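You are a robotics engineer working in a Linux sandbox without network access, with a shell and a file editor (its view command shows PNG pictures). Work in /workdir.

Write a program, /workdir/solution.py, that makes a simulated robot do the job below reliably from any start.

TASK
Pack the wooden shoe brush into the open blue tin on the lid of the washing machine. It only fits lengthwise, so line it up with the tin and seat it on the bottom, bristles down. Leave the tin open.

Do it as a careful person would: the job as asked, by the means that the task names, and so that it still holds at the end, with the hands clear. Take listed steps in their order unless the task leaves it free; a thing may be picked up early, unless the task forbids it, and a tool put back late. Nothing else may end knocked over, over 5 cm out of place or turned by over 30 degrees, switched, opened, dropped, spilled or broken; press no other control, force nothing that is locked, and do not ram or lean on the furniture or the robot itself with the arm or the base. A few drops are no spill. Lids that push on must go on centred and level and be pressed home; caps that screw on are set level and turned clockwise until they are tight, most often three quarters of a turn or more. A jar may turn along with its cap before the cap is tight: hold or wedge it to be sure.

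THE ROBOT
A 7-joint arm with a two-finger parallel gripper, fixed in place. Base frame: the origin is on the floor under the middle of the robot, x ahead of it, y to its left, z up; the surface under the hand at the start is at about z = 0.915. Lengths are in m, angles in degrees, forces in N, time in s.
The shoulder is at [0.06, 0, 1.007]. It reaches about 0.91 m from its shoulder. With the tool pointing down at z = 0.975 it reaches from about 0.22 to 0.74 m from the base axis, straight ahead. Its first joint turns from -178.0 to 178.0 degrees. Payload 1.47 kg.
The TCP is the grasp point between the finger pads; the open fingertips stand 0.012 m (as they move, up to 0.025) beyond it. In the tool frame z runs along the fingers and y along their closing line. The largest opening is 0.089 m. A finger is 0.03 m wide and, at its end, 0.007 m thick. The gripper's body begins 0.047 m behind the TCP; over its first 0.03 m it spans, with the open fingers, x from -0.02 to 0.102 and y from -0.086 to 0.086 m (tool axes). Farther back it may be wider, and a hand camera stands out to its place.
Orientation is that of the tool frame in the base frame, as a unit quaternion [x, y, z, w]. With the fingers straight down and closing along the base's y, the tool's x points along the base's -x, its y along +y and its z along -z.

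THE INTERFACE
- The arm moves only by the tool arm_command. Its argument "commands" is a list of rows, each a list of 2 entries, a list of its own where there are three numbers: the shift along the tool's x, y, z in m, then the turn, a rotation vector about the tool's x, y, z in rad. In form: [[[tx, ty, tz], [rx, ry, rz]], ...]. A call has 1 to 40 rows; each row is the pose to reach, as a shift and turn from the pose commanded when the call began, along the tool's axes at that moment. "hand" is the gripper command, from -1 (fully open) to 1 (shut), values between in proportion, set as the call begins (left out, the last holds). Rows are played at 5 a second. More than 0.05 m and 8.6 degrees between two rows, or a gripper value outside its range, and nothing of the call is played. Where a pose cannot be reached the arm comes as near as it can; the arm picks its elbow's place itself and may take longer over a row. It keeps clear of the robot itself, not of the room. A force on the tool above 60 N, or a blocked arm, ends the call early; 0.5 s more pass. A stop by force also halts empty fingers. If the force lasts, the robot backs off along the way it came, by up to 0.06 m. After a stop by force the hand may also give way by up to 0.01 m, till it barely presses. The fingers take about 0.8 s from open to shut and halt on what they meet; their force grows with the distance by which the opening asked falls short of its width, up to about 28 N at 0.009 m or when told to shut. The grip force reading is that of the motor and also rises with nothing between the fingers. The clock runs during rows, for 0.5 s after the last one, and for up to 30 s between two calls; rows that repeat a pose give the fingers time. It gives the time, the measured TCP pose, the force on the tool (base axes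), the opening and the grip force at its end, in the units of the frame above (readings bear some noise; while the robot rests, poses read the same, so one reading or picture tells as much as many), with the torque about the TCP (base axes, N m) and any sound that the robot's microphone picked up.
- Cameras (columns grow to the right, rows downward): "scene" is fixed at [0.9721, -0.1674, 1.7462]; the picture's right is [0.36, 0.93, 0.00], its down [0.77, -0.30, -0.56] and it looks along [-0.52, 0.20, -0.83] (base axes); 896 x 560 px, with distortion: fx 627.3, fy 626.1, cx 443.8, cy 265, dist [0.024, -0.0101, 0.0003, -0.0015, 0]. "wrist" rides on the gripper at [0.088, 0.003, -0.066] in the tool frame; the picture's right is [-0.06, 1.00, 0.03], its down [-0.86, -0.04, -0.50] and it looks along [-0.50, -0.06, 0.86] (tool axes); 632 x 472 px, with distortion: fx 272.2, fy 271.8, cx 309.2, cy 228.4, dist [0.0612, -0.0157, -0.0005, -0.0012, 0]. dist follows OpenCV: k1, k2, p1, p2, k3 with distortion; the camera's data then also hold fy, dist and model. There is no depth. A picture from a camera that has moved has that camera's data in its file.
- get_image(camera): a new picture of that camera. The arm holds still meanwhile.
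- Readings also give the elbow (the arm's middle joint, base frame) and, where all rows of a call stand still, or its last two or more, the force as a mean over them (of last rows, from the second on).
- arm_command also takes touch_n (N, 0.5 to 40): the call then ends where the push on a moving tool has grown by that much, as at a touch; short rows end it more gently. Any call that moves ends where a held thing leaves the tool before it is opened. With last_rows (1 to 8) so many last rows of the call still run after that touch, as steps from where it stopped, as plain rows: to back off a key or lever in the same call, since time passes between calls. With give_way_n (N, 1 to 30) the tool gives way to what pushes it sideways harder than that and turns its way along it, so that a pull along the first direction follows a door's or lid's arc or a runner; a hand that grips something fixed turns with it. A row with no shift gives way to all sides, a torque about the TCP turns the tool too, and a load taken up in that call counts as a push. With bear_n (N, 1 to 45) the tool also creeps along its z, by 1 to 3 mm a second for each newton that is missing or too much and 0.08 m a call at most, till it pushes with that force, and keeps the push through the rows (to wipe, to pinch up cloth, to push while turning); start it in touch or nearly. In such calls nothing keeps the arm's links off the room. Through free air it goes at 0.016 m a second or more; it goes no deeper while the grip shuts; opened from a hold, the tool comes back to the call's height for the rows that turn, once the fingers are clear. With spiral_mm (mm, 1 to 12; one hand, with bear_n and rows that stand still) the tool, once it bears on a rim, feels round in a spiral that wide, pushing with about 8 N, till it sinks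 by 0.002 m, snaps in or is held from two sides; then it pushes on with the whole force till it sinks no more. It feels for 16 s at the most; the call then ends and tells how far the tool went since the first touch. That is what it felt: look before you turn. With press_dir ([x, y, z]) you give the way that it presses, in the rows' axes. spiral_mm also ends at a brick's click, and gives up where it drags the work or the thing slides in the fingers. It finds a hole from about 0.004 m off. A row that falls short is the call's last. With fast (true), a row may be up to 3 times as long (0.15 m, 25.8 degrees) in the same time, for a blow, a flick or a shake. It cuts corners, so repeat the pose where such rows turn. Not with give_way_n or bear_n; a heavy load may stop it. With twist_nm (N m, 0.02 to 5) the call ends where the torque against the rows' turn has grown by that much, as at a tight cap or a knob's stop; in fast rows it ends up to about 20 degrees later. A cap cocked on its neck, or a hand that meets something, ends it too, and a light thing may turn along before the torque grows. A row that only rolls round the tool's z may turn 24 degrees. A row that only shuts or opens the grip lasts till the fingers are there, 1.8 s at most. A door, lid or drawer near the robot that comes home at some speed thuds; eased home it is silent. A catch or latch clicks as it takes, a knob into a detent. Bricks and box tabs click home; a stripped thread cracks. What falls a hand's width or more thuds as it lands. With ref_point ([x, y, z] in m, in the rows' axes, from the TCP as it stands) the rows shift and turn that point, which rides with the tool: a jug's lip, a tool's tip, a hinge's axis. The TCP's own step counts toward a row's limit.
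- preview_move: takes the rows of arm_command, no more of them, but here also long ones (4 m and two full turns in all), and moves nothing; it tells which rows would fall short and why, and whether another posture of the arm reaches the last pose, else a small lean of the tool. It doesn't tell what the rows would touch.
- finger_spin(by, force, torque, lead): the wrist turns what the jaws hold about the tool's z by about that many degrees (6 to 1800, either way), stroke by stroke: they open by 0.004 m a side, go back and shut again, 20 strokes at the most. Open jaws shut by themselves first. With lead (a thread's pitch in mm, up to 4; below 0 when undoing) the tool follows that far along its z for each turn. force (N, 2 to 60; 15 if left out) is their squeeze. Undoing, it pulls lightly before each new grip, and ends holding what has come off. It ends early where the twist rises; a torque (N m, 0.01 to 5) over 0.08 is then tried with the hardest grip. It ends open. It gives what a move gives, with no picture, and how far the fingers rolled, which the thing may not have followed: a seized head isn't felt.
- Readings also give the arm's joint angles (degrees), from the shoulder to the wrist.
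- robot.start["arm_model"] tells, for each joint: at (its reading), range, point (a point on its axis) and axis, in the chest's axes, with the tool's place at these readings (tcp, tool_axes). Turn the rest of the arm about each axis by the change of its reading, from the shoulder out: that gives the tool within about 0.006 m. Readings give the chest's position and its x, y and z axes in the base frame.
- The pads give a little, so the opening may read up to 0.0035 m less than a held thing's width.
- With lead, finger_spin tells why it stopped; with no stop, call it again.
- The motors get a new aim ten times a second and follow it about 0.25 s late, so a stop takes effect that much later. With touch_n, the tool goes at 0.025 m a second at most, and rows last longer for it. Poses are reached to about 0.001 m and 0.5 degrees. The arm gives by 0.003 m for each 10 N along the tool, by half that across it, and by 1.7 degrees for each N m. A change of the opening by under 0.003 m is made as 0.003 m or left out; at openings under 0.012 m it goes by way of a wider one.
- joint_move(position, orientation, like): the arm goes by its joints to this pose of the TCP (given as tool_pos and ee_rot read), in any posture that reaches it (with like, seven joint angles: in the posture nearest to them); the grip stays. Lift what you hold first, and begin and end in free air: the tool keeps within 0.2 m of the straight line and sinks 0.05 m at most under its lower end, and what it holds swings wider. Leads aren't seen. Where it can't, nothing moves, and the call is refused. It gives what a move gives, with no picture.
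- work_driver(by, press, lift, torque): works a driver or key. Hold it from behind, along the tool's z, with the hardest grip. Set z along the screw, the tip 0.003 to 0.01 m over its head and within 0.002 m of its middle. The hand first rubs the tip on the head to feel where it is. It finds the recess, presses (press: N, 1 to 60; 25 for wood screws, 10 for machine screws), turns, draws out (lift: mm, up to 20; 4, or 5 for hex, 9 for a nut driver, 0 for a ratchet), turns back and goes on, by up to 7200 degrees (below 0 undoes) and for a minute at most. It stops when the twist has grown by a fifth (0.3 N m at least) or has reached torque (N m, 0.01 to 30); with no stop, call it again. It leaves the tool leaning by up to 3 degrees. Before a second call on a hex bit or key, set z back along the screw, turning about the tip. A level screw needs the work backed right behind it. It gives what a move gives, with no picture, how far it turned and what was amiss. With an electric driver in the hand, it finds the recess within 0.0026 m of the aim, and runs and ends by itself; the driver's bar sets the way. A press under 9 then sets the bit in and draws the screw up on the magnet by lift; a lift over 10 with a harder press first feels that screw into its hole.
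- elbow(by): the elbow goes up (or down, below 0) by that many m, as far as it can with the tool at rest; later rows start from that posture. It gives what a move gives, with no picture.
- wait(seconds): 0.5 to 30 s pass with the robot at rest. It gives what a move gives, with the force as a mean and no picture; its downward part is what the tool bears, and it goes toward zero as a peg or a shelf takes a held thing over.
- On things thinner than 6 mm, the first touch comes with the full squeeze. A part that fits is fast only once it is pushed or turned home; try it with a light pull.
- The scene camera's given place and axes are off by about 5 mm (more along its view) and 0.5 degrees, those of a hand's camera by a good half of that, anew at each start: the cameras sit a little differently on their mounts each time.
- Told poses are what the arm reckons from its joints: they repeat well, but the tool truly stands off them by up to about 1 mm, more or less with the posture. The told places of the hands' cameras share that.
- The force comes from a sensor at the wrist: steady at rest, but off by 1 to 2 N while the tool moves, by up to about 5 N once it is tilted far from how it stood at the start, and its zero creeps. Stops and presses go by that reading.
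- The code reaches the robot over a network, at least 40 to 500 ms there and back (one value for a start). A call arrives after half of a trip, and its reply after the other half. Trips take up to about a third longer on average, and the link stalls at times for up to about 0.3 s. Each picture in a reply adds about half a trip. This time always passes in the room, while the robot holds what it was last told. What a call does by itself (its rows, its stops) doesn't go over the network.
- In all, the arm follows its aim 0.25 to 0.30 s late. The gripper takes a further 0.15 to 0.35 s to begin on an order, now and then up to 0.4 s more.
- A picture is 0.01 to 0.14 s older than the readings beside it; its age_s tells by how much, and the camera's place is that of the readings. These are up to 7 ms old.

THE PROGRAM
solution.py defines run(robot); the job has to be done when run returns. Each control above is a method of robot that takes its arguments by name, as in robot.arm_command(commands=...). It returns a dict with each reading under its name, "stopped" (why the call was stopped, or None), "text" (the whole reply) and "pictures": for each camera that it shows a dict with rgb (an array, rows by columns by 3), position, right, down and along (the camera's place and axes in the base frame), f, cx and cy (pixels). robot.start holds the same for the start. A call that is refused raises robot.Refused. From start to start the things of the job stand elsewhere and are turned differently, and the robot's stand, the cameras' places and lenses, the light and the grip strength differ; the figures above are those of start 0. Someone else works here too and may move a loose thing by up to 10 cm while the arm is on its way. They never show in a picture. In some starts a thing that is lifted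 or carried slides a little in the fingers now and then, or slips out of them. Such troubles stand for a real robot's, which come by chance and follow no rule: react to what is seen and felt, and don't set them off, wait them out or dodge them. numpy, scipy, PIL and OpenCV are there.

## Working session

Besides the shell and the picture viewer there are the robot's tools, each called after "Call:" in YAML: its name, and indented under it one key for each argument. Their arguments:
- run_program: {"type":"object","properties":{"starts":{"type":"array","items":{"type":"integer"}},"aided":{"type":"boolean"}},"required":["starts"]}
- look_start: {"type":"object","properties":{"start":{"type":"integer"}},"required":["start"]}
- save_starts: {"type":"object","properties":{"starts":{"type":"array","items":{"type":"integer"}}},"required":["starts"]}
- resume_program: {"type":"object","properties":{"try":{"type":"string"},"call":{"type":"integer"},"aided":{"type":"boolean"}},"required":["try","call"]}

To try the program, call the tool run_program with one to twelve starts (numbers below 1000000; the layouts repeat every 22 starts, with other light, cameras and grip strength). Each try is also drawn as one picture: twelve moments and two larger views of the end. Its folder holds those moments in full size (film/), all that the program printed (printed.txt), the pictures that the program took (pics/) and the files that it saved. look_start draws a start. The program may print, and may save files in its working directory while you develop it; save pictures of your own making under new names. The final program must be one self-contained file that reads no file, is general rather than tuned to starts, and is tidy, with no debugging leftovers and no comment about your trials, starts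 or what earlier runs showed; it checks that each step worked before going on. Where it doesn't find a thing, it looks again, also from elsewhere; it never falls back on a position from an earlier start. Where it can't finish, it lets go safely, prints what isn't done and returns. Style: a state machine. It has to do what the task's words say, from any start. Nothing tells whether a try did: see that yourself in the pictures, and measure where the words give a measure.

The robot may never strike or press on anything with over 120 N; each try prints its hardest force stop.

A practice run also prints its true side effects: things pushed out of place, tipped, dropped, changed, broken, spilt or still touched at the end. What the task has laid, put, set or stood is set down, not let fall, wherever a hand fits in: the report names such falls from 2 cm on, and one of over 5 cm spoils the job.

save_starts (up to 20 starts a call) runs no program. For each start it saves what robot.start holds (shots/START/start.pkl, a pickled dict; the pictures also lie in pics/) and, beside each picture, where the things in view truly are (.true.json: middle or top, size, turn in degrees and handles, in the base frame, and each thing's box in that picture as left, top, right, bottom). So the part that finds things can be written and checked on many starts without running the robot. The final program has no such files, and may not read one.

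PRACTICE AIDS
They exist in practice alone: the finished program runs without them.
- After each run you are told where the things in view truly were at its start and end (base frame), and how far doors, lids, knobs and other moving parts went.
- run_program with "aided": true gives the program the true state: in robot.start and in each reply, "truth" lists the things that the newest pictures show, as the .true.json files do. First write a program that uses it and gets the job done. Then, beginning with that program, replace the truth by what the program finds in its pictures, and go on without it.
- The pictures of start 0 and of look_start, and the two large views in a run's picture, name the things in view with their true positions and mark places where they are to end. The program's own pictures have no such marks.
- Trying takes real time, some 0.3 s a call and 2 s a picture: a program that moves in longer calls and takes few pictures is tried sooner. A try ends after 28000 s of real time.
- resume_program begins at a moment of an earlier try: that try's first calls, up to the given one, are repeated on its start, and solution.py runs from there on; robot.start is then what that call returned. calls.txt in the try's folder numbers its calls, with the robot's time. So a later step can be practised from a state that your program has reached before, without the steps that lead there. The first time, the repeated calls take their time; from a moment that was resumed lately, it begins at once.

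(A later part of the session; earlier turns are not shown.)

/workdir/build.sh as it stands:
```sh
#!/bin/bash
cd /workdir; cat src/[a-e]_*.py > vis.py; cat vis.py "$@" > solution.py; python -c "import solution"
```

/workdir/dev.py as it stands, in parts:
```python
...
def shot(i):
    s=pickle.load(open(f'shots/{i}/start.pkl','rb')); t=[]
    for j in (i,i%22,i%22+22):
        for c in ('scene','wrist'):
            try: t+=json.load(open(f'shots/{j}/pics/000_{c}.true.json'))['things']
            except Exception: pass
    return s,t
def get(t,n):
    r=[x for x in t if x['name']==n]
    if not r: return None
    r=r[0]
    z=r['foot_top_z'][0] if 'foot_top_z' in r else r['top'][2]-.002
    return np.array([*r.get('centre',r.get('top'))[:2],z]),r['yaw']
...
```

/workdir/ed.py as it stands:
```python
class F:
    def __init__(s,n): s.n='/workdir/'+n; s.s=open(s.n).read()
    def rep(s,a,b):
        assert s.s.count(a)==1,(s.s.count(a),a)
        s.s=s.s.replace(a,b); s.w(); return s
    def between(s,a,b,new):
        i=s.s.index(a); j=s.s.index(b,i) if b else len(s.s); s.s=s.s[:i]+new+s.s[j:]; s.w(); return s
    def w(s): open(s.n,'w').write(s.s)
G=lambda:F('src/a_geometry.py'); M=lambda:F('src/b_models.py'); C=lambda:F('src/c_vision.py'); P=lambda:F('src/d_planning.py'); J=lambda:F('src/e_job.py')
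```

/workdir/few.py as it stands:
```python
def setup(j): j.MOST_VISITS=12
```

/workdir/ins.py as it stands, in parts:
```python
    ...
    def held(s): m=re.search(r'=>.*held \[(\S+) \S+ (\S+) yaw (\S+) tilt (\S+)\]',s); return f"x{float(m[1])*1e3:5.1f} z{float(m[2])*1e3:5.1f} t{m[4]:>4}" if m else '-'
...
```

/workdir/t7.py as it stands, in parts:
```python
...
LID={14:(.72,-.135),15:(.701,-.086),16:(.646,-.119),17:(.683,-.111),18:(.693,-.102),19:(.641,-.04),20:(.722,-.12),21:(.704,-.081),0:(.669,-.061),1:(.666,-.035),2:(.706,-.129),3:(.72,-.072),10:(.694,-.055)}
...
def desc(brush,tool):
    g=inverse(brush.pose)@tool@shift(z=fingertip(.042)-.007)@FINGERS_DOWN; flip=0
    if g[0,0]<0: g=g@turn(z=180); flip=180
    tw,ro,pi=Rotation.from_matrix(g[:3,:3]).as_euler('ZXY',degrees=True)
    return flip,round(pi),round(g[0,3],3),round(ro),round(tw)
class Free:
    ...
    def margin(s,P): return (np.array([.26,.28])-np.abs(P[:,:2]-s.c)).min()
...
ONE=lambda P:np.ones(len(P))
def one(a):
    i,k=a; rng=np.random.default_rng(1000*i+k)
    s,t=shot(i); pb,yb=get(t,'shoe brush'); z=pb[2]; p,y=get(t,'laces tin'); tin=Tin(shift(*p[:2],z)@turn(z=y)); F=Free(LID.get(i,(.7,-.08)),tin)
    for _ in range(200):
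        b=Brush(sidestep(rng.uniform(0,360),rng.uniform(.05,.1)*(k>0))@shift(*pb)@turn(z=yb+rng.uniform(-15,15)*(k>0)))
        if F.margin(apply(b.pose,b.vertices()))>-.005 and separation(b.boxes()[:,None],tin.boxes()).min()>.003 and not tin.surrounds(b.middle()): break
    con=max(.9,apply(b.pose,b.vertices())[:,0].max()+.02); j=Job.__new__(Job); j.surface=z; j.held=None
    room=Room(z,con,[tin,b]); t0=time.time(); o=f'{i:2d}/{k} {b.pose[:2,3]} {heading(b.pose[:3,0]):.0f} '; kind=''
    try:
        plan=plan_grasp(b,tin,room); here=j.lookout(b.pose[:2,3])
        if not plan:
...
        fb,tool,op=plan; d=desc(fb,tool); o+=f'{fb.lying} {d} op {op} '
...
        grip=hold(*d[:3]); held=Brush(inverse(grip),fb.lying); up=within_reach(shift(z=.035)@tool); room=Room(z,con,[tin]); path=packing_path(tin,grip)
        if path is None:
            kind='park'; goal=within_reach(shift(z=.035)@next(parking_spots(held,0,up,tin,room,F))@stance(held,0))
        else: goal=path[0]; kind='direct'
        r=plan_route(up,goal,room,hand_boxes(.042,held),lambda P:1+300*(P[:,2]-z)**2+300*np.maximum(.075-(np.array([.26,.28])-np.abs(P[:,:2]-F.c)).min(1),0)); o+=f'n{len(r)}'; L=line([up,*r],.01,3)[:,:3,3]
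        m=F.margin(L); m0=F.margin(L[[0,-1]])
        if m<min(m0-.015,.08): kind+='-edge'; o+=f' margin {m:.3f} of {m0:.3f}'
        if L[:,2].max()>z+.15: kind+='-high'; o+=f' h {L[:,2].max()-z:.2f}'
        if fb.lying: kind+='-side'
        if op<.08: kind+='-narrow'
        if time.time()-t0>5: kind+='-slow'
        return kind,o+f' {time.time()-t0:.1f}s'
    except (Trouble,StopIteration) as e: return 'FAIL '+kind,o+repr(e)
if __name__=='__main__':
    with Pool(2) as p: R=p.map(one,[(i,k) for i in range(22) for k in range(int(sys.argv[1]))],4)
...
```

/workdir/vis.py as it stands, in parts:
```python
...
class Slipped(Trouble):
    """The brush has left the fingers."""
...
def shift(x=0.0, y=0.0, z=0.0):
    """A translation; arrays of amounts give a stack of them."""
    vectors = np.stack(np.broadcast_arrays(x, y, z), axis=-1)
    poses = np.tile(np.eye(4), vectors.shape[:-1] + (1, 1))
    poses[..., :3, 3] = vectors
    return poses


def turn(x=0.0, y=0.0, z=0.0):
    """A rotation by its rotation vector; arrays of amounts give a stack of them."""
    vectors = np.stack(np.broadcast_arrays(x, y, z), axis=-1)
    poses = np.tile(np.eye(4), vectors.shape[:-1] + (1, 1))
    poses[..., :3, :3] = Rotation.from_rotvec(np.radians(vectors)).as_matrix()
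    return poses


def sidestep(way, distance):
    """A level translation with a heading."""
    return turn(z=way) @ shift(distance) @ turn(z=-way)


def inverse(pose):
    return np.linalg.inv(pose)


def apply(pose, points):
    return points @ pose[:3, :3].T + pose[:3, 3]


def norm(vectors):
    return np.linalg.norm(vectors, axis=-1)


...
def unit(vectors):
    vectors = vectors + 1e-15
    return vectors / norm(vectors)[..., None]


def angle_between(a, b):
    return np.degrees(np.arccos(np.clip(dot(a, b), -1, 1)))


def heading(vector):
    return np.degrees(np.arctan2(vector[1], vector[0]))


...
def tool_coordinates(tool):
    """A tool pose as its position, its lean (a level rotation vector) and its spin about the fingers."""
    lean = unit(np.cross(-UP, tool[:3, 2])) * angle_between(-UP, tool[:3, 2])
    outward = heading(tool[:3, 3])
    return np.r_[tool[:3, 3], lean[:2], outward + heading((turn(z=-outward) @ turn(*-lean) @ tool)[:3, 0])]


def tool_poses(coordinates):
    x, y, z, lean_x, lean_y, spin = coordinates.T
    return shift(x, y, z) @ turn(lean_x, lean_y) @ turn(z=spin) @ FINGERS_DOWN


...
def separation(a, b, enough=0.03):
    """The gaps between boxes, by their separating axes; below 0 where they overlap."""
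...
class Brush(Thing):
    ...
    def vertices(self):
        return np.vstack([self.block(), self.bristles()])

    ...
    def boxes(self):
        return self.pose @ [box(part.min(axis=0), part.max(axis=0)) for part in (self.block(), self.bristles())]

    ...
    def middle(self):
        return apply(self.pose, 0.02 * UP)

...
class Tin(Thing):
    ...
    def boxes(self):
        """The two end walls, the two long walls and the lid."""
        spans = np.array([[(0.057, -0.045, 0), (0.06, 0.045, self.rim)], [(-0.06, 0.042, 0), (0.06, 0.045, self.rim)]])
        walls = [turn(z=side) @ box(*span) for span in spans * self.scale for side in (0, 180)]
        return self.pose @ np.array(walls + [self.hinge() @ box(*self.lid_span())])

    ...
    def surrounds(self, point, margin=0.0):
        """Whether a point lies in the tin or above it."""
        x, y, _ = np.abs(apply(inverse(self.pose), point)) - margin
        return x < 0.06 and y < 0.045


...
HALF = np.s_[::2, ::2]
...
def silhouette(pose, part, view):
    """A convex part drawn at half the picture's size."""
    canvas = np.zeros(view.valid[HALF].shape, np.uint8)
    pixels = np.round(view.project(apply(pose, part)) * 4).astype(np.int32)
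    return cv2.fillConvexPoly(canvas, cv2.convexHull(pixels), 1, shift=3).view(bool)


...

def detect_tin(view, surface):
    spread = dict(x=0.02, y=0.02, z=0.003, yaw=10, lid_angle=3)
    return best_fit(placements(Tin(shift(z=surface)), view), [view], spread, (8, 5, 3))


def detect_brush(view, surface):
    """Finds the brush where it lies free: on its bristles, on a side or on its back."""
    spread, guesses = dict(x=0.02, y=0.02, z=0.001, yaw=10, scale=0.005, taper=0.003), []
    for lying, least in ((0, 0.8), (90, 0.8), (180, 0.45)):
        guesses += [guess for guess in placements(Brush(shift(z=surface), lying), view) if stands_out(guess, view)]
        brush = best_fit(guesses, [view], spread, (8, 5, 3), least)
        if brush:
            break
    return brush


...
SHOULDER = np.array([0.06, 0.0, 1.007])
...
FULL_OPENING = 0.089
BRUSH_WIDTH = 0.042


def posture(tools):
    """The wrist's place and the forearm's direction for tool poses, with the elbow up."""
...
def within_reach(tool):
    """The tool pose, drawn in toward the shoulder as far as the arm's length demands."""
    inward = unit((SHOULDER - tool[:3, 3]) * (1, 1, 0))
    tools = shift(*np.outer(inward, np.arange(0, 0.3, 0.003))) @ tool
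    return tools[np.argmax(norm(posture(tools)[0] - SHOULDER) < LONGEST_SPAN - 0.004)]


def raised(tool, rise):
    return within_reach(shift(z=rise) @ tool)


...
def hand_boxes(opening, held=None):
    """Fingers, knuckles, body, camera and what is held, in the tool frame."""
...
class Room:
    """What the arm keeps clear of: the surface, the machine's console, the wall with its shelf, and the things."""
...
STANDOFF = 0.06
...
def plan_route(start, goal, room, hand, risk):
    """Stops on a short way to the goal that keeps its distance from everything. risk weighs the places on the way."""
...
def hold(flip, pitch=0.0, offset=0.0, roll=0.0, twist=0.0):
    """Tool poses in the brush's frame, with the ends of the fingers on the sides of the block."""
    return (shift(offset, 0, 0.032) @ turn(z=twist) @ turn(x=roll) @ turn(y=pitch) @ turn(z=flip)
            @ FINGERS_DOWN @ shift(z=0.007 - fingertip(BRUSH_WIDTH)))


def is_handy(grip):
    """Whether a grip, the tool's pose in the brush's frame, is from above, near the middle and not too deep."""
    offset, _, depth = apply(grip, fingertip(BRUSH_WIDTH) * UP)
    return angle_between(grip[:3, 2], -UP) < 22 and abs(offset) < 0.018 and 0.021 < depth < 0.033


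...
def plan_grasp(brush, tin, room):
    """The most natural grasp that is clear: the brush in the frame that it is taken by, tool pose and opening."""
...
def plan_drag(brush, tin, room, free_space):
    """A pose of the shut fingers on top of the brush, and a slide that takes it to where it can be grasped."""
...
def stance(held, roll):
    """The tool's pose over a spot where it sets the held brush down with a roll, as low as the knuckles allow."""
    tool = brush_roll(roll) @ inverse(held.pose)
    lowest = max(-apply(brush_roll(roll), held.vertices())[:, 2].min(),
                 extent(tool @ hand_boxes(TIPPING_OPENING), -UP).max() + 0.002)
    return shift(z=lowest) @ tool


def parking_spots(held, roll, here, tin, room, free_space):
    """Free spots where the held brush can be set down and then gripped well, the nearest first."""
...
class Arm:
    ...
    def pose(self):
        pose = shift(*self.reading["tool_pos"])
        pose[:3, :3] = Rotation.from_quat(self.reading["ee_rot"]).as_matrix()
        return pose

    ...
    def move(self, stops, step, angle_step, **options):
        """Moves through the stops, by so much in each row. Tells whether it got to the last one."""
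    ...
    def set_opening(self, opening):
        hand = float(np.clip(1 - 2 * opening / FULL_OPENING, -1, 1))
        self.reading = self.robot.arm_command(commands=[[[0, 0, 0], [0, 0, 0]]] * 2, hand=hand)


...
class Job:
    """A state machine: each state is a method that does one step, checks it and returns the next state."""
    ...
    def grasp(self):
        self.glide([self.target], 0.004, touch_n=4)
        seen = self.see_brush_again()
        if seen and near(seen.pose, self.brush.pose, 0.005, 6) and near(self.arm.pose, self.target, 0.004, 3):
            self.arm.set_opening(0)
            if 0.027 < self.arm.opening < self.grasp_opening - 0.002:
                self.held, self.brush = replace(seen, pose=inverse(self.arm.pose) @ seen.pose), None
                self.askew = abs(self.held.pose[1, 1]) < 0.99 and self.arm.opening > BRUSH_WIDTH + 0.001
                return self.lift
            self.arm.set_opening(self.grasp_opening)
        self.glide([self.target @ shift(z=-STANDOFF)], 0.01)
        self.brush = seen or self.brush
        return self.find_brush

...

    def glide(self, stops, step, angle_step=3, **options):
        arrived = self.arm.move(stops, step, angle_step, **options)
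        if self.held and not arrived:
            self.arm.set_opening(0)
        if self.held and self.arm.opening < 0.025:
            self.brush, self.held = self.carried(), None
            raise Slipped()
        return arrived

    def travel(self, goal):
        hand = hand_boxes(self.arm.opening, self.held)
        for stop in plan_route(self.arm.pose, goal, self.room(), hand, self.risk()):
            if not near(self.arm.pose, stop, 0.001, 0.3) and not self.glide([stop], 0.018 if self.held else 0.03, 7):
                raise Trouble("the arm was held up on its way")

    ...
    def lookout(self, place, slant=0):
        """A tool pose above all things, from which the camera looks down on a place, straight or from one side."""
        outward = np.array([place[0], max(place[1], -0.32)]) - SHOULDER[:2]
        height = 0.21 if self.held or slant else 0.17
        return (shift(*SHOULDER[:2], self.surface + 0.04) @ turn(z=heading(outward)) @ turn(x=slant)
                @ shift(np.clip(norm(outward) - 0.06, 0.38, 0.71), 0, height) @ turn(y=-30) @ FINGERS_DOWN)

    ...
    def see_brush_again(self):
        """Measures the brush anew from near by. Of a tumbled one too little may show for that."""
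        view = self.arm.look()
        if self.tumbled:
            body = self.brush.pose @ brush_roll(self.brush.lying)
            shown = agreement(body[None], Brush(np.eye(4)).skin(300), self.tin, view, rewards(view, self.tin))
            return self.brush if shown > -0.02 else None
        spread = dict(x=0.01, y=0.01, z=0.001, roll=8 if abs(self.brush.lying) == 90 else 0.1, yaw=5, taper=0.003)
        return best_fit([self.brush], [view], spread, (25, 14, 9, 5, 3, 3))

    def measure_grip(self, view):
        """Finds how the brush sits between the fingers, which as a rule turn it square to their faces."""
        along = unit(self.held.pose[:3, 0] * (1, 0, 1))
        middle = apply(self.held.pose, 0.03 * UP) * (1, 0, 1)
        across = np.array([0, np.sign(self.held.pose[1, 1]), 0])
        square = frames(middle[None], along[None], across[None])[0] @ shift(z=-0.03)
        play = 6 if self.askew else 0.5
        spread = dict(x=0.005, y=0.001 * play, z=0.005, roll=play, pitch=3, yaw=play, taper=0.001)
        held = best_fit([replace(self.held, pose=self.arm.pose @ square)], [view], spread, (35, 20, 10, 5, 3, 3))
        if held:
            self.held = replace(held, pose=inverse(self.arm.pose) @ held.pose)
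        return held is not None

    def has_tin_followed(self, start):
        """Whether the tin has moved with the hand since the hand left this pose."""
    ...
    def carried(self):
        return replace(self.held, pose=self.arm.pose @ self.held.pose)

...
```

View /workdir/m.png

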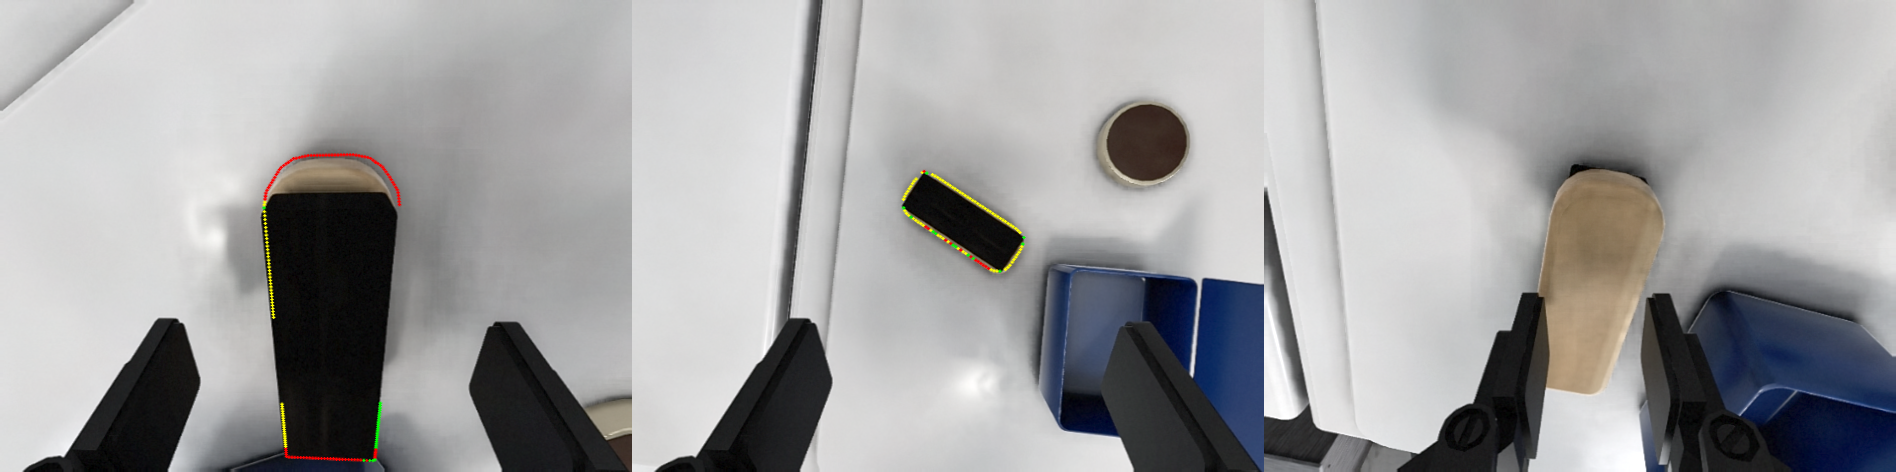

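```bash
cd /workdir && grep -h "'lying': 180" runs/021*/log.txt | sed 's/.*\[\(.*\) tilt.*sup \([0-9.]*\) cov \([0-9.]*\).*/\2 \3/' | awk '$2>0.55{printf "%s/%s ",$1,$2}'; echo; cat > /tmp/e.py <<'E'
from ed import *
c=C()
c.rep("(180, 0.45)","(180, 0.33)")
c.rep("def detect_tin(",'''def is_gone(brush, view):
    """Whether the view shows bare surface where the brush should be."""
    shape = silhouette(brush.pose, brush.vertices(), view) & view.valid[HALF]
    return np.count_nonzero(shape & view.masks["bare"][HALF]) > 0.35 * np.count_nonzero(shape)


def detect_tin(''')
j=J()
j.between("            body = self.brush.pose @","        spread = dict(x=0.01, y=0.01, z=0.001, roll=8","            return None if is_gone(self.brush, view) else self.brush\n")
j.between("    def glide(","    def travel(",'''    def glide(self, stops, step, angle_step=3, **options):
        arrived = self.arm.move(stops, step, angle_step, **options)
        if self.held and (not arrived or self.arm.opening < NARROWEST_HOLD):
            self.check_hold()
        return arrived

    def check_hold(self):
        self.arm.set_opening(0)
        if self.arm.opening < NARROWEST_HOLD:
            self.brush, self.held = self.carried(), None
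            raise Slipped()

''')
j.rep("0.027 < self.arm.opening","NARROWEST_HOLD < self.arm.opening")
j.rep("""            self.held = replace(held, pose=inverse(self.arm.pose) @ held.pose)
""","""            self.held = replace(held, pose=inverse(self.arm.pose) @ held.pose)
        else:
            self.check_hold()
""")
P().rep("BRUSH_WIDTH = 0.042\n","BRUSH_WIDTH = 0.042\nNARROWEST_HOLD = 0.026\n")
E
PYTHONPATH=.:$PYTHONPATH python /tmp/e.py; ./build.sh hook.py few.py; cat > t10.py <<'E'
from t7 import *
def tip(a):
    i,k=a; rng=np.random.default_rng(1000*i+k)
    s,t=shot(i); pb,yb=get(t,'shoe brush'); z=pb[2]; p,y=get(t,'laces tin'); tin=Tin(shift(*p[:2],z)@turn(z=y)); F=Free(LID.get(i,(.7,-.08)),tin)
    pol=np.array([rng.uniform(.75,.85),rng.uniform(-.25,0)]); c0=F.contains; F.contains=lambda P: c0(P)&(norm(P[:,:2]-pol).min()>.045)
    for _ in range(200):
        u=rng.uniform(); b=Brush(sidestep(rng.uniform(0,360),rng.uniform(0,.1))@shift(*(pb*u+p*(1-u))[:2],z)@turn(z=rng.uniform(0,360)),[90,90,180][k%3])
        if F.margin(apply(b.pose,b.vertices()))>-.005 and separation(b.boxes()[:,None],tin.boxes()).min()>.001 and not tin.surrounds(b.middle()): break
    con=max(.9,apply(b.pose,b.vertices())[:,0].max()+.02); j=Job.__new__(Job); j.surface=z; j.held=None
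    room=Room(z,con,[tin,b]); t0=time.time(); o=f'{i:2d}/{k} {b.pose[:2,3]} {heading(b.pose[:3,0]):.0f} '; kind=''
    try:
        plan=plan_grasp(b,tin,room); here=j.lookout(b.pose[:2,3])
        if not plan:
            kind='drag'; tool,slide=plan_drag(b,tin,Room(z,con,[tin]),F); plan_route(here,shift(z=.035)@tool,room,hand_boxes(0),ONE); return kind,o+f'{time.time()-t0:.1f}s'
        fb,tool,op=plan; d=desc(fb,tool); o+=f'{fb.lying} {d} op {op} '
        kind='approach'; plan_route(here,tool@shift(z=-STANDOFF),room,hand_boxes(op),ONE)
        grip=hold(*d[:3]); held=Brush(inverse(grip),fb.lying); up=raised(tool,.035); room=Room(z,con,[tin])
        if not is_handy(grip): kind='flat'; next(parking_spots(held,0,up,tin,room,F)); return 'flat',o
        kind='spot'; spot,roll=next((sp,r) for r in {90:[-58],-90:[58],180:[58,-58]}[fb.lying] for sp in parking_spots(held,r,up,tin,room,F))
        g=spot@stance(held,roll); o+=f'{tool_coordinates(up)[3:].round()}->{tool_coordinates(g)}'
        kind='to'; plan_route(up,raised(spot@stance(held,roll*ROLLED),.035),room,hand_boxes(.042,held),ONE)
        kind='from'; g=within_reach(shift(*g[:2,2]*-.035)@g@shift(z=-STANDOFF)); plan_route(g,j.lookout(spot[:2,3]),Room(z,con,[tin,Brush(spot)]),hand_boxes(.044),ONE)
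        return 'ok',o
    except (Trouble,StopIteration) as e: return 'FAIL '+kind,o+repr(e)[:30]
ROLLED=int(sys.argv[2])
if __name__=='__main__':
    with Pool(2) as p: R=p.map(tip,[(i,k) for i in range(22) for k in range(int(sys.argv[1]))],4)
    print(Counter(k for k,_ in R)); n=Counter()
    for k,o in sorted(R):
        n[k]+=1
        if k not in('ok','flat') and n[k]<9: print(k,o)
E
time OMP_NUM_THREADS=1 python t10.py 9 1 | cut -c1-200 | sed 's/np.float64//'
```

```text
0.51/0.89 0.47/0.88 0.84/0.93 0.51/0.93 0.66/0.94 0.39/0.63 0.46/0.81 0.54/0.81 0.50/0.83 0.77/0.87 0.48/0.87 0.57/0.89 0.57/0.93 0.75/0.94 
Counter({'ok': 173, 'FAIL to': 17, 'flat': 3, 'FAIL spot': 3, 'drag': 2})
FAIL spot  2/0 [0.74 0.05] 22 90 (0, -5, (0.0), 0, 0) op 0.089 StopIteration()
FAIL spot  2/1 [ 0.748 -0.053] 121 90 (180, 10, (-0.012), 0, 10) op 0.066 StopIteration()
FAIL spot  2/3 [ 0.833 -0.021] 51 90 (0, -20, (-0.012), -6, -10) op 0.089 StopIteration()
FAIL to  3/3 [0.678 0.042] -101 90 (180, -15, (-0.012), 0, 0) op 0.089 [-15.   3.  79.]->[   0.718    0.078    0.969  -49.92   -31.845 -156.652]Trouble('there is no clear way
FAIL to  4/6 [0.593 0.162] 112 90 (180, 0, (0.0), 0, 0) op 0.089 [  0.   0. -68.]->[   0.579    0.172    0.96   -29.     -50.229 -120.   ]Trouble('there is no clear way
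FAIL to  4/7 [0.688 0.125] 93 90 (180, 0, (0.0), 0, 0) op 0.089 [  0.   0. -87.]->[   0.663    0.137    0.96   -41.012  -41.012 -135.   ]Trouble('there is no clear way
FAIL to  7/2 [ 0.53  -0.053] -48 180 (0, -5, (-0.012), 0, -20) op 0.089 [ -5.  -2. -68.]->[   0.573    0.026    0.972  -45.11   -36.673 -137.773]Trouble('there is no clear way
FAIL to  7/5 [ 0.57  -0.029] -69 180 (0, 0, (-0.0), 0, 0) op 0.089 [  0.   0. -69.]->[   0.583   -0.003    0.972  -41.012  -41.012 -135.   ]Trouble('there is no clear way
FAIL to  7/6 [ 0.584 -0.101] 94 90 (180, 5, (0.012), 0, 0) op 0.054 [ -5.  -0. -86.]->[   0.62    -0.033    0.972  -53.065  -23.748 -152.773]Trouble('there is no clear way
FAIL to  8/8 [ 0.623 -0.013] -107 180 (180, 0, (0.012), 0, 0) op 0.066 [ 0.  0. 73.]->[  0.659  -0.067   0.978  50.229 -29.    150.   ]Trouble('there is no clear way
FAIL to  9/1 [ 0.521 -0.062] 111 90 (0, 5, (-0.0), 0, 0) op 0.089 [ -5.  -2. 111.]->[  0.562  -0.016   0.972  36.673 -45.11  132.227]Trouble('there is no clear way
drag  4/5 [ 0.585 -0.043] 37 3.3s
drag 14/3 [ 0.769 -0.025] 101 4.3s
real	1m18.044s
user	2m18.879s
sys	0m12.422s
```

```bash
cd /workdir && python - <<'E'
from vis import *
np.set_printoptions(precision=0,suppress=True,linewidth=200)
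for a,b in (([.593,.162,1.0,0,0,-68],[0.579,0.172,0.995,-29,-50.2,-120]),([.53,-.053,1.0,-5,-2,-68],[0.573,0.026,1.0,-45.11,-36.673,-137.773]),([.52,-.06,1.0,-5,-2,111],[0.562,-0.016,1.0,36.673,-45.11,132.227])):
    L=tool_poses(np.linspace(a,b,12)); w,f=posture(L); out=unit(np.cross(np.cross(L[:, :3, 2], f), L[:, :3, 2]))
    print('bend',angle_between(f,L[:,:3,2]),'\nroll',angle_between(out,L[:,:3,0]),'\nspan',norm(w-SHOULDER)*1e3)
E
```

```text
bend [73. 67. 62. 58. 54. 50. 48. 46. 46. 47. 49. 51.] 
roll [ 85.  93. 101. 111. 121. 132. 144. 156. 169. 179. 167. 155.] 
span [538. 521. 504. 488. 473. 459. 446. 435. 426. 418. 411. 404.]
bend [65. 61. 58. 55. 52. 51. 50. 50. 51. 53. 55. 58.] 
roll [ 66.  77.  88. 100. 113. 126. 139. 153. 166. 179. 168. 156.] 
span [453. 441. 430. 420. 412. 405. 400. 396. 393. 392. 392. 392.]
bend [65. 60. 56. 52. 48. 45. 42. 40. 40. 40. 42. 44.] 
roll [114. 119. 125. 132. 139. 147. 156. 166. 177. 173. 162. 153.] 
span [445. 432. 420. 408. 396. 385. 375. 367. 361. 356. 352. 349.]
```

```bash
cd /workdir && wc -l src/*.py && cat build.sh && cat src/a_geometry.py src/b_models.py
```

```text
  169 src/a_geometry.py
  147 src/b_models.py
  354 src/c_vision.py
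  284 src/d_planning.py
  421 src/e_job.py
 1375 total
#!/bin/bash
cd /workdir; cat src/[a-e]_*.py > vis.py; cat vis.py "$@" > solution.py; python -c "import solution"
"""Pack the wooden shoe brush into the open blue tin, lengthwise and bristles down.

Poses are 4x4 matrices in the base frame; lengths are in m and angles in degrees.
The frames of the brush and of the tin sit in the middle of their undersides, with x
along their length and z up. The tin's hinge is on its +y side.
"""
import copy
import itertools
from collections import Counter
from contextlib import suppress
from dataclasses import dataclass, replace
from functools import lru_cache, partial

import cv2
import numpy as np
from scipy import ndimage
from scipy.optimize import least_squares
from scipy.sparse import csgraph, csr_matrix
from scipy.spatial import ConvexHull, KDTree
from scipy.spatial.transform import Rotation
from scipy.stats import qmc


class Trouble(Exception):
    """A step could not be done."""


class Slipped(Trouble):
    """The brush has left the fingers."""


# ---------------------------------------------------------------- geometry

UP = np.array([0.0, 0.0, 1.0])
FINGERS_DOWN = np.diag([1.0, -1.0, -1.0, 1.0])


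def shift(x=0.0, y=0.0, z=0.0):
    """A translation; arrays of amounts give a stack of them."""
    vectors = np.stack(np.broadcast_arrays(x, y, z), axis=-1)
    poses = np.tile(np.eye(4), vectors.shape[:-1] + (1, 1))
    poses[..., :3, 3] = vectors
    return poses


def turn(x=0.0, y=0.0, z=0.0):
    """A rotation by its rotation vector; arrays of amounts give a stack of them."""
    vectors = np.stack(np.broadcast_arrays(x, y, z), axis=-1)
    poses = np.tile(np.eye(4), vectors.shape[:-1] + (1, 1))
    poses[..., :3, :3] = Rotation.from_rotvec(np.radians(vectors)).as_matrix()
    return poses


def sidestep(way, distance):
    """A level translation with a heading."""
    return turn(z=way) @ shift(distance) @ turn(z=-way)


def inverse(pose):
    return np.linalg.inv(pose)


def apply(pose, points):
    return points @ pose[:3, :3].T + pose[:3, 3]


def norm(vectors):
    return np.linalg.norm(vectors, axis=-1)


def dot(a, b):
    return (a * b).sum(axis=-1)


def unit(vectors):
    vectors = vectors + 1e-15
    return vectors / norm(vectors)[..., None]


def angle_between(a, b):
    return np.degrees(np.arccos(np.clip(dot(a, b), -1, 1)))


def heading(vector):
    return np.degrees(np.arctan2(vector[1], vector[0]))


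def rotation_vector(pose):
    return Rotation.from_matrix(pose[:3, :3]).as_rotvec(degrees=True)


def gap(a, b):
    """Distance and angle between two poses."""
    step = inverse(a) @ b
    return norm(step[:3, 3]), norm(rotation_vector(step))


def near(a, b, distance, angle):
    return bool(np.all(np.less(gap(a, b), (distance, angle))))


def combinations(*choices):
    return np.array(list(itertools.product(*choices)), float)


def corners(low, high):
    return combinations(*zip(low, high))


def frames(origins, x_axes, y_axes):
    poses = shift(*origins.T)
    poses[:, :3, :3] = np.stack([x_axes, y_axes, np.cross(x_axes, y_axes)], axis=-1)
    return poses


def tool_coordinates(tool):
    """A tool pose as its position, its lean (a level rotation vector) and its spin about the fingers."""
    lean = unit(np.cross(-UP, tool[:3, 2])) * angle_between(-UP, tool[:3, 2])
    outward = heading(tool[:3, 3])
    return np.r_[tool[:3, 3], lean[:2], outward + heading((turn(z=-outward) @ turn(*-lean) @ tool)[:3, 0])]


def tool_poses(coordinates):
    x, y, z, lean_x, lean_y, spin = coordinates.T
    return shift(x, y, z) @ turn(lean_x, lean_y) @ turn(z=spin) @ FINGERS_DOWN


def line(tools, step, angle_step):
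    """Evenly spaced tool poses through the given ones, without the first. The wrist never winds up."""
    stops = [tool_coordinates(tool) for tool in tools]
    rows = []
    for a, b in zip(stops, stops[1:]):
        change = b - a
        count = int(max(norm(change[:3]) / step, norm(change[3:]) / angle_step)) + 1
        rows.append(np.linspace(a, b, count + 1)[1:])
    return tool_poses(np.vstack(rows))


def box(low, high):
    """A box as a matrix that holds its half edges and its middle."""
    return shift(*np.add(low, high) / 2) @ np.diag([*np.subtract(high, low) / 2, 1.0])


def extent(boxes, direction):
    """How far the boxes reach in a direction."""
    return boxes[..., :3, 3] @ direction + np.abs(direction @ boxes[..., :3, :3]).sum(axis=-1)


def separation(a, b, enough=0.03):
    """The gaps between boxes, by their separating axes; below 0 where they overlap."""
    a, b = np.broadcast_arrays(a, b)
    edges = np.concatenate([a[..., :3, :3], b[..., :3, :3]], axis=-1)
    between = a[..., :3, 3] - b[..., :3, 3]
    gaps = (np.abs(between) - np.abs(edges).sum(axis=-1)).max(axis=-1)
    close = gaps < enough
    edges, (first, second) = edges[close], np.triu_indices(6, 1)
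    axes = unit(np.cross(edges[..., first], edges[..., second], axisa=1, axisb=1))
    gaps[close] = (np.abs(dot(axes, between[close][:, None])) - np.abs(axes @ edges).sum(axis=-1)).max(axis=-1)
    return np.minimum(gaps, enough)


@lru_cache(maxsize=256)
def rounded_outline(length, width, front_radius, back_radius, z):
    angles = np.radians([start + a for start in (0, 90, 180, 270) for a in np.linspace(0, 90, 5)])
    signs = np.repeat([[1, 1], [-1, 1], [-1, -1], [1, -1]], 5, axis=0)
    radii = np.where(signs[:, :1] > 0, front_radius, back_radius)
    xy = signs * (np.array([length, width]) / 2 - radii) + radii * np.c_[np.cos(angles), np.sin(angles)]
    return np.c_[xy, np.full(len(xy), z)]


# ---------------------------------------------------------------- shapes of the things

@dataclass(frozen=True)
class Thing:
    """A shape made of convex parts, each given by its vertices in the thing's frame."""
    pose: np.ndarray

    def layers(self, eye):
        """The parts with their colours, from back to front."""
        return [(part, self.colour) for part in self.parts()]

    def sharp(self, points):
        """At which of these points the outline shows as a clean edge."""
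        return np.ones(len(points), bool)


@lru_cache(maxsize=None)
def brush_roll(angle):
    """A roll about the long axis through the middle of the brush."""
    return shift(z=0.0205) @ turn(x=angle) @ shift(z=-0.0205)


@dataclass(frozen=True)
class Brush(Thing):
    lying: int = 0  # its roll within its frame: 0 on its bristles, 90 or -90 on a side, 180 on its back
    scale: float = 1.0
    taper: float = 0.0  # one end is rounder than the other

    @property
    def colour(self):
        return "wood or dark" if self.lying == 180 else "wood"

    def block(self):
        front, back = 0.0135 + self.taper, 0.0135 - self.taper
        profile = [(0.0024, 0.0186), (0.0007, 0.0193), (0.0, 0.021), (0.0, 0.0347), (0.0016, 0.0384), (0.0053, 0.04)]
        slices = [rounded_outline(0.11 - 2 * inset, 0.0417 - 2 * inset, front - inset, back - inset, z)
                  for inset, z in profile]
        return self.scale * apply(brush_roll(self.lying), np.vstack(slices))

    def bristles(self):
        return self.scale * apply(brush_roll(self.lying), corners((-0.0485, -0.0162, 0.0), (0.0485, 0.0162, 0.0186)))

    def vertices(self):
        return np.vstack([self.block(), self.bristles()])

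    def parts(self):
        return [self.block()] if self.colour == "wood" else [self.block(), self.bristles()]

    def layers(self, eye):
        from_above = [(self.bristles(), "dark"), (self.block(), "wood")]
        eye_height = apply(inverse(self.pose @ brush_roll(self.lying)), eye)[2]
        return from_above if eye_height > 0.0186 else from_above[::-1]

    def boxes(self):
        return self.pose @ [box(part.min(axis=0), part.max(axis=0)) for part in (self.block(), self.bristles())]

    def skin(self, count=400):
        """Evenly spread points on its outside: places, normals, 1 for wood or 0 for bristles, and the area of each."""
        points = qmc.Halton(3, scramble=False).random(count)
        triangles, normals, is_wood = [], [], []
        for wooden, part in enumerate((self.bristles(), self.block())):
            hull = ConvexHull(part)
            triangles += list(part[hull.simplices])
            normals += list(hull.equations[:, :3])
            is_wood += [wooden] * len(hull.simplices)
        a, b, c = np.transpose(triangles, (1, 0, 2))
        areas = np.cumsum(norm(np.cross(b - a, c - a))) / 2
        face = np.searchsorted(areas, points[:, 0] * areas[-1])
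        u, v = np.sqrt(points[:, 1:2]), points[:, 2:]
        points = (1 - u) * a[face] + u * (1 - v) * b[face] + u * v * c[face]
        outside = np.any(np.abs(points - 0.0186 * UP) > (0.0485, 0.0162, 1e-6), axis=1)
        return points[outside], np.array(normals)[face[outside]], np.array(is_wood)[face[outside]], areas[-1] / count

    def middle(self):
        return apply(self.pose, 0.02 * UP)

    def framings(self):
        """The same brush with each of its four long faces taken as the underside, the most upright frame first."""
        same = [replace(self, pose=self.pose @ brush_roll(angle), lying=(self.lying - angle + 90) % 360 - 90)
                for angle in (0, 90, -90, 180)]
        return sorted(same, key=lambda brush: -brush.pose[2, 2])


@dataclass(frozen=True)
class Tin(Thing):
    scale: float = 1.0
    lid_angle: float = 110.0
    colour = "blue"
    floor = 0.004
    rim = 0.06

    def hinge(self):
        return shift(0, 0.0445 * self.scale, 0.0641 * self.scale) @ turn(x=-self.lid_angle)

    def lid_span(self):
        return np.array([(-0.0602, -0.0939, 0), (0.0602, 0, 0.0035)]) * self.scale

    def parts(self):
        body = np.vstack([rounded_outline(0.1198, 0.0893, 0.008, 0.008, z) for z in (0.0, self.rim)])
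        return [body * self.scale, apply(self.hinge(), corners(*self.lid_span()))]

    def sharp(self, points):
        """The glossy walls mirror the surface near their foot, where the outline fades."""
        return points[:, 2] > 0.035

    def boxes(self):
        """The two end walls, the two long walls and the lid."""
        spans = np.array([[(0.057, -0.045, 0), (0.06, 0.045, self.rim)], [(-0.06, 0.042, 0), (0.06, 0.045, self.rim)]])
        walls = [turn(z=side) @ box(*span) for span in spans * self.scale for side in (0, 180)]
        return self.pose @ np.array(walls + [self.hinge() @ box(*self.lid_span())])

    def hides(self, points, eye):
        """Whether a wall or the lid stands between each point and an eye above them."""
        def crossing(frame):
            local, origin = apply(inverse(frame), points), apply(inverse(frame), eye)
            share = local[:, 2:] / (local[:, 2:] - origin[2])
            return local.T[:2], (local + (origin - local) * share).T[:2], local[:, 2] * origin[2] < 0

        def within_rim(x, y):
            return (np.abs(x) < 0.0585) & (np.abs(y) < 0.0435)

        place, at_rim, below_rim = crossing(self.pose @ shift(z=self.rim))
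        _, (x, y), behind_lid = crossing(self.pose @ self.hinge())
        return (below_rim & (within_rim(*place) != within_rim(*at_rim))) | (behind_lid & within_rim(x, y + 0.049))

    def surrounds(self, point, margin=0.0):
        """Whether a point lies in the tin or above it."""
        x, y, _ = np.abs(apply(inverse(self.pose), point)) - margin
        return x < 0.06 and y < 0.045


@dataclass(frozen=True)
class Fingertips(Thing):
    opening: float
    colour = "dark"

    def parts(self):
        half = self.opening / 2
        plate = np.vstack([corners((-0.0135, half - 0.0005, -0.02), (0.0135, half + 0.002, 0.0096)),
                           corners((-0.0153, half + 0.002, -0.02), (0.0153, half + 0.0071, 0.0098))])
        return [plate, plate * (1, -1, 1)]

    def sharp(self, points):
        """Only the ends and the far edges of the plates stand free of the linkage."""
        return (points[:, 2] > 0.002) | ((points[:, 0] < -0.01) & (points[:, 2] > -0.018))
```

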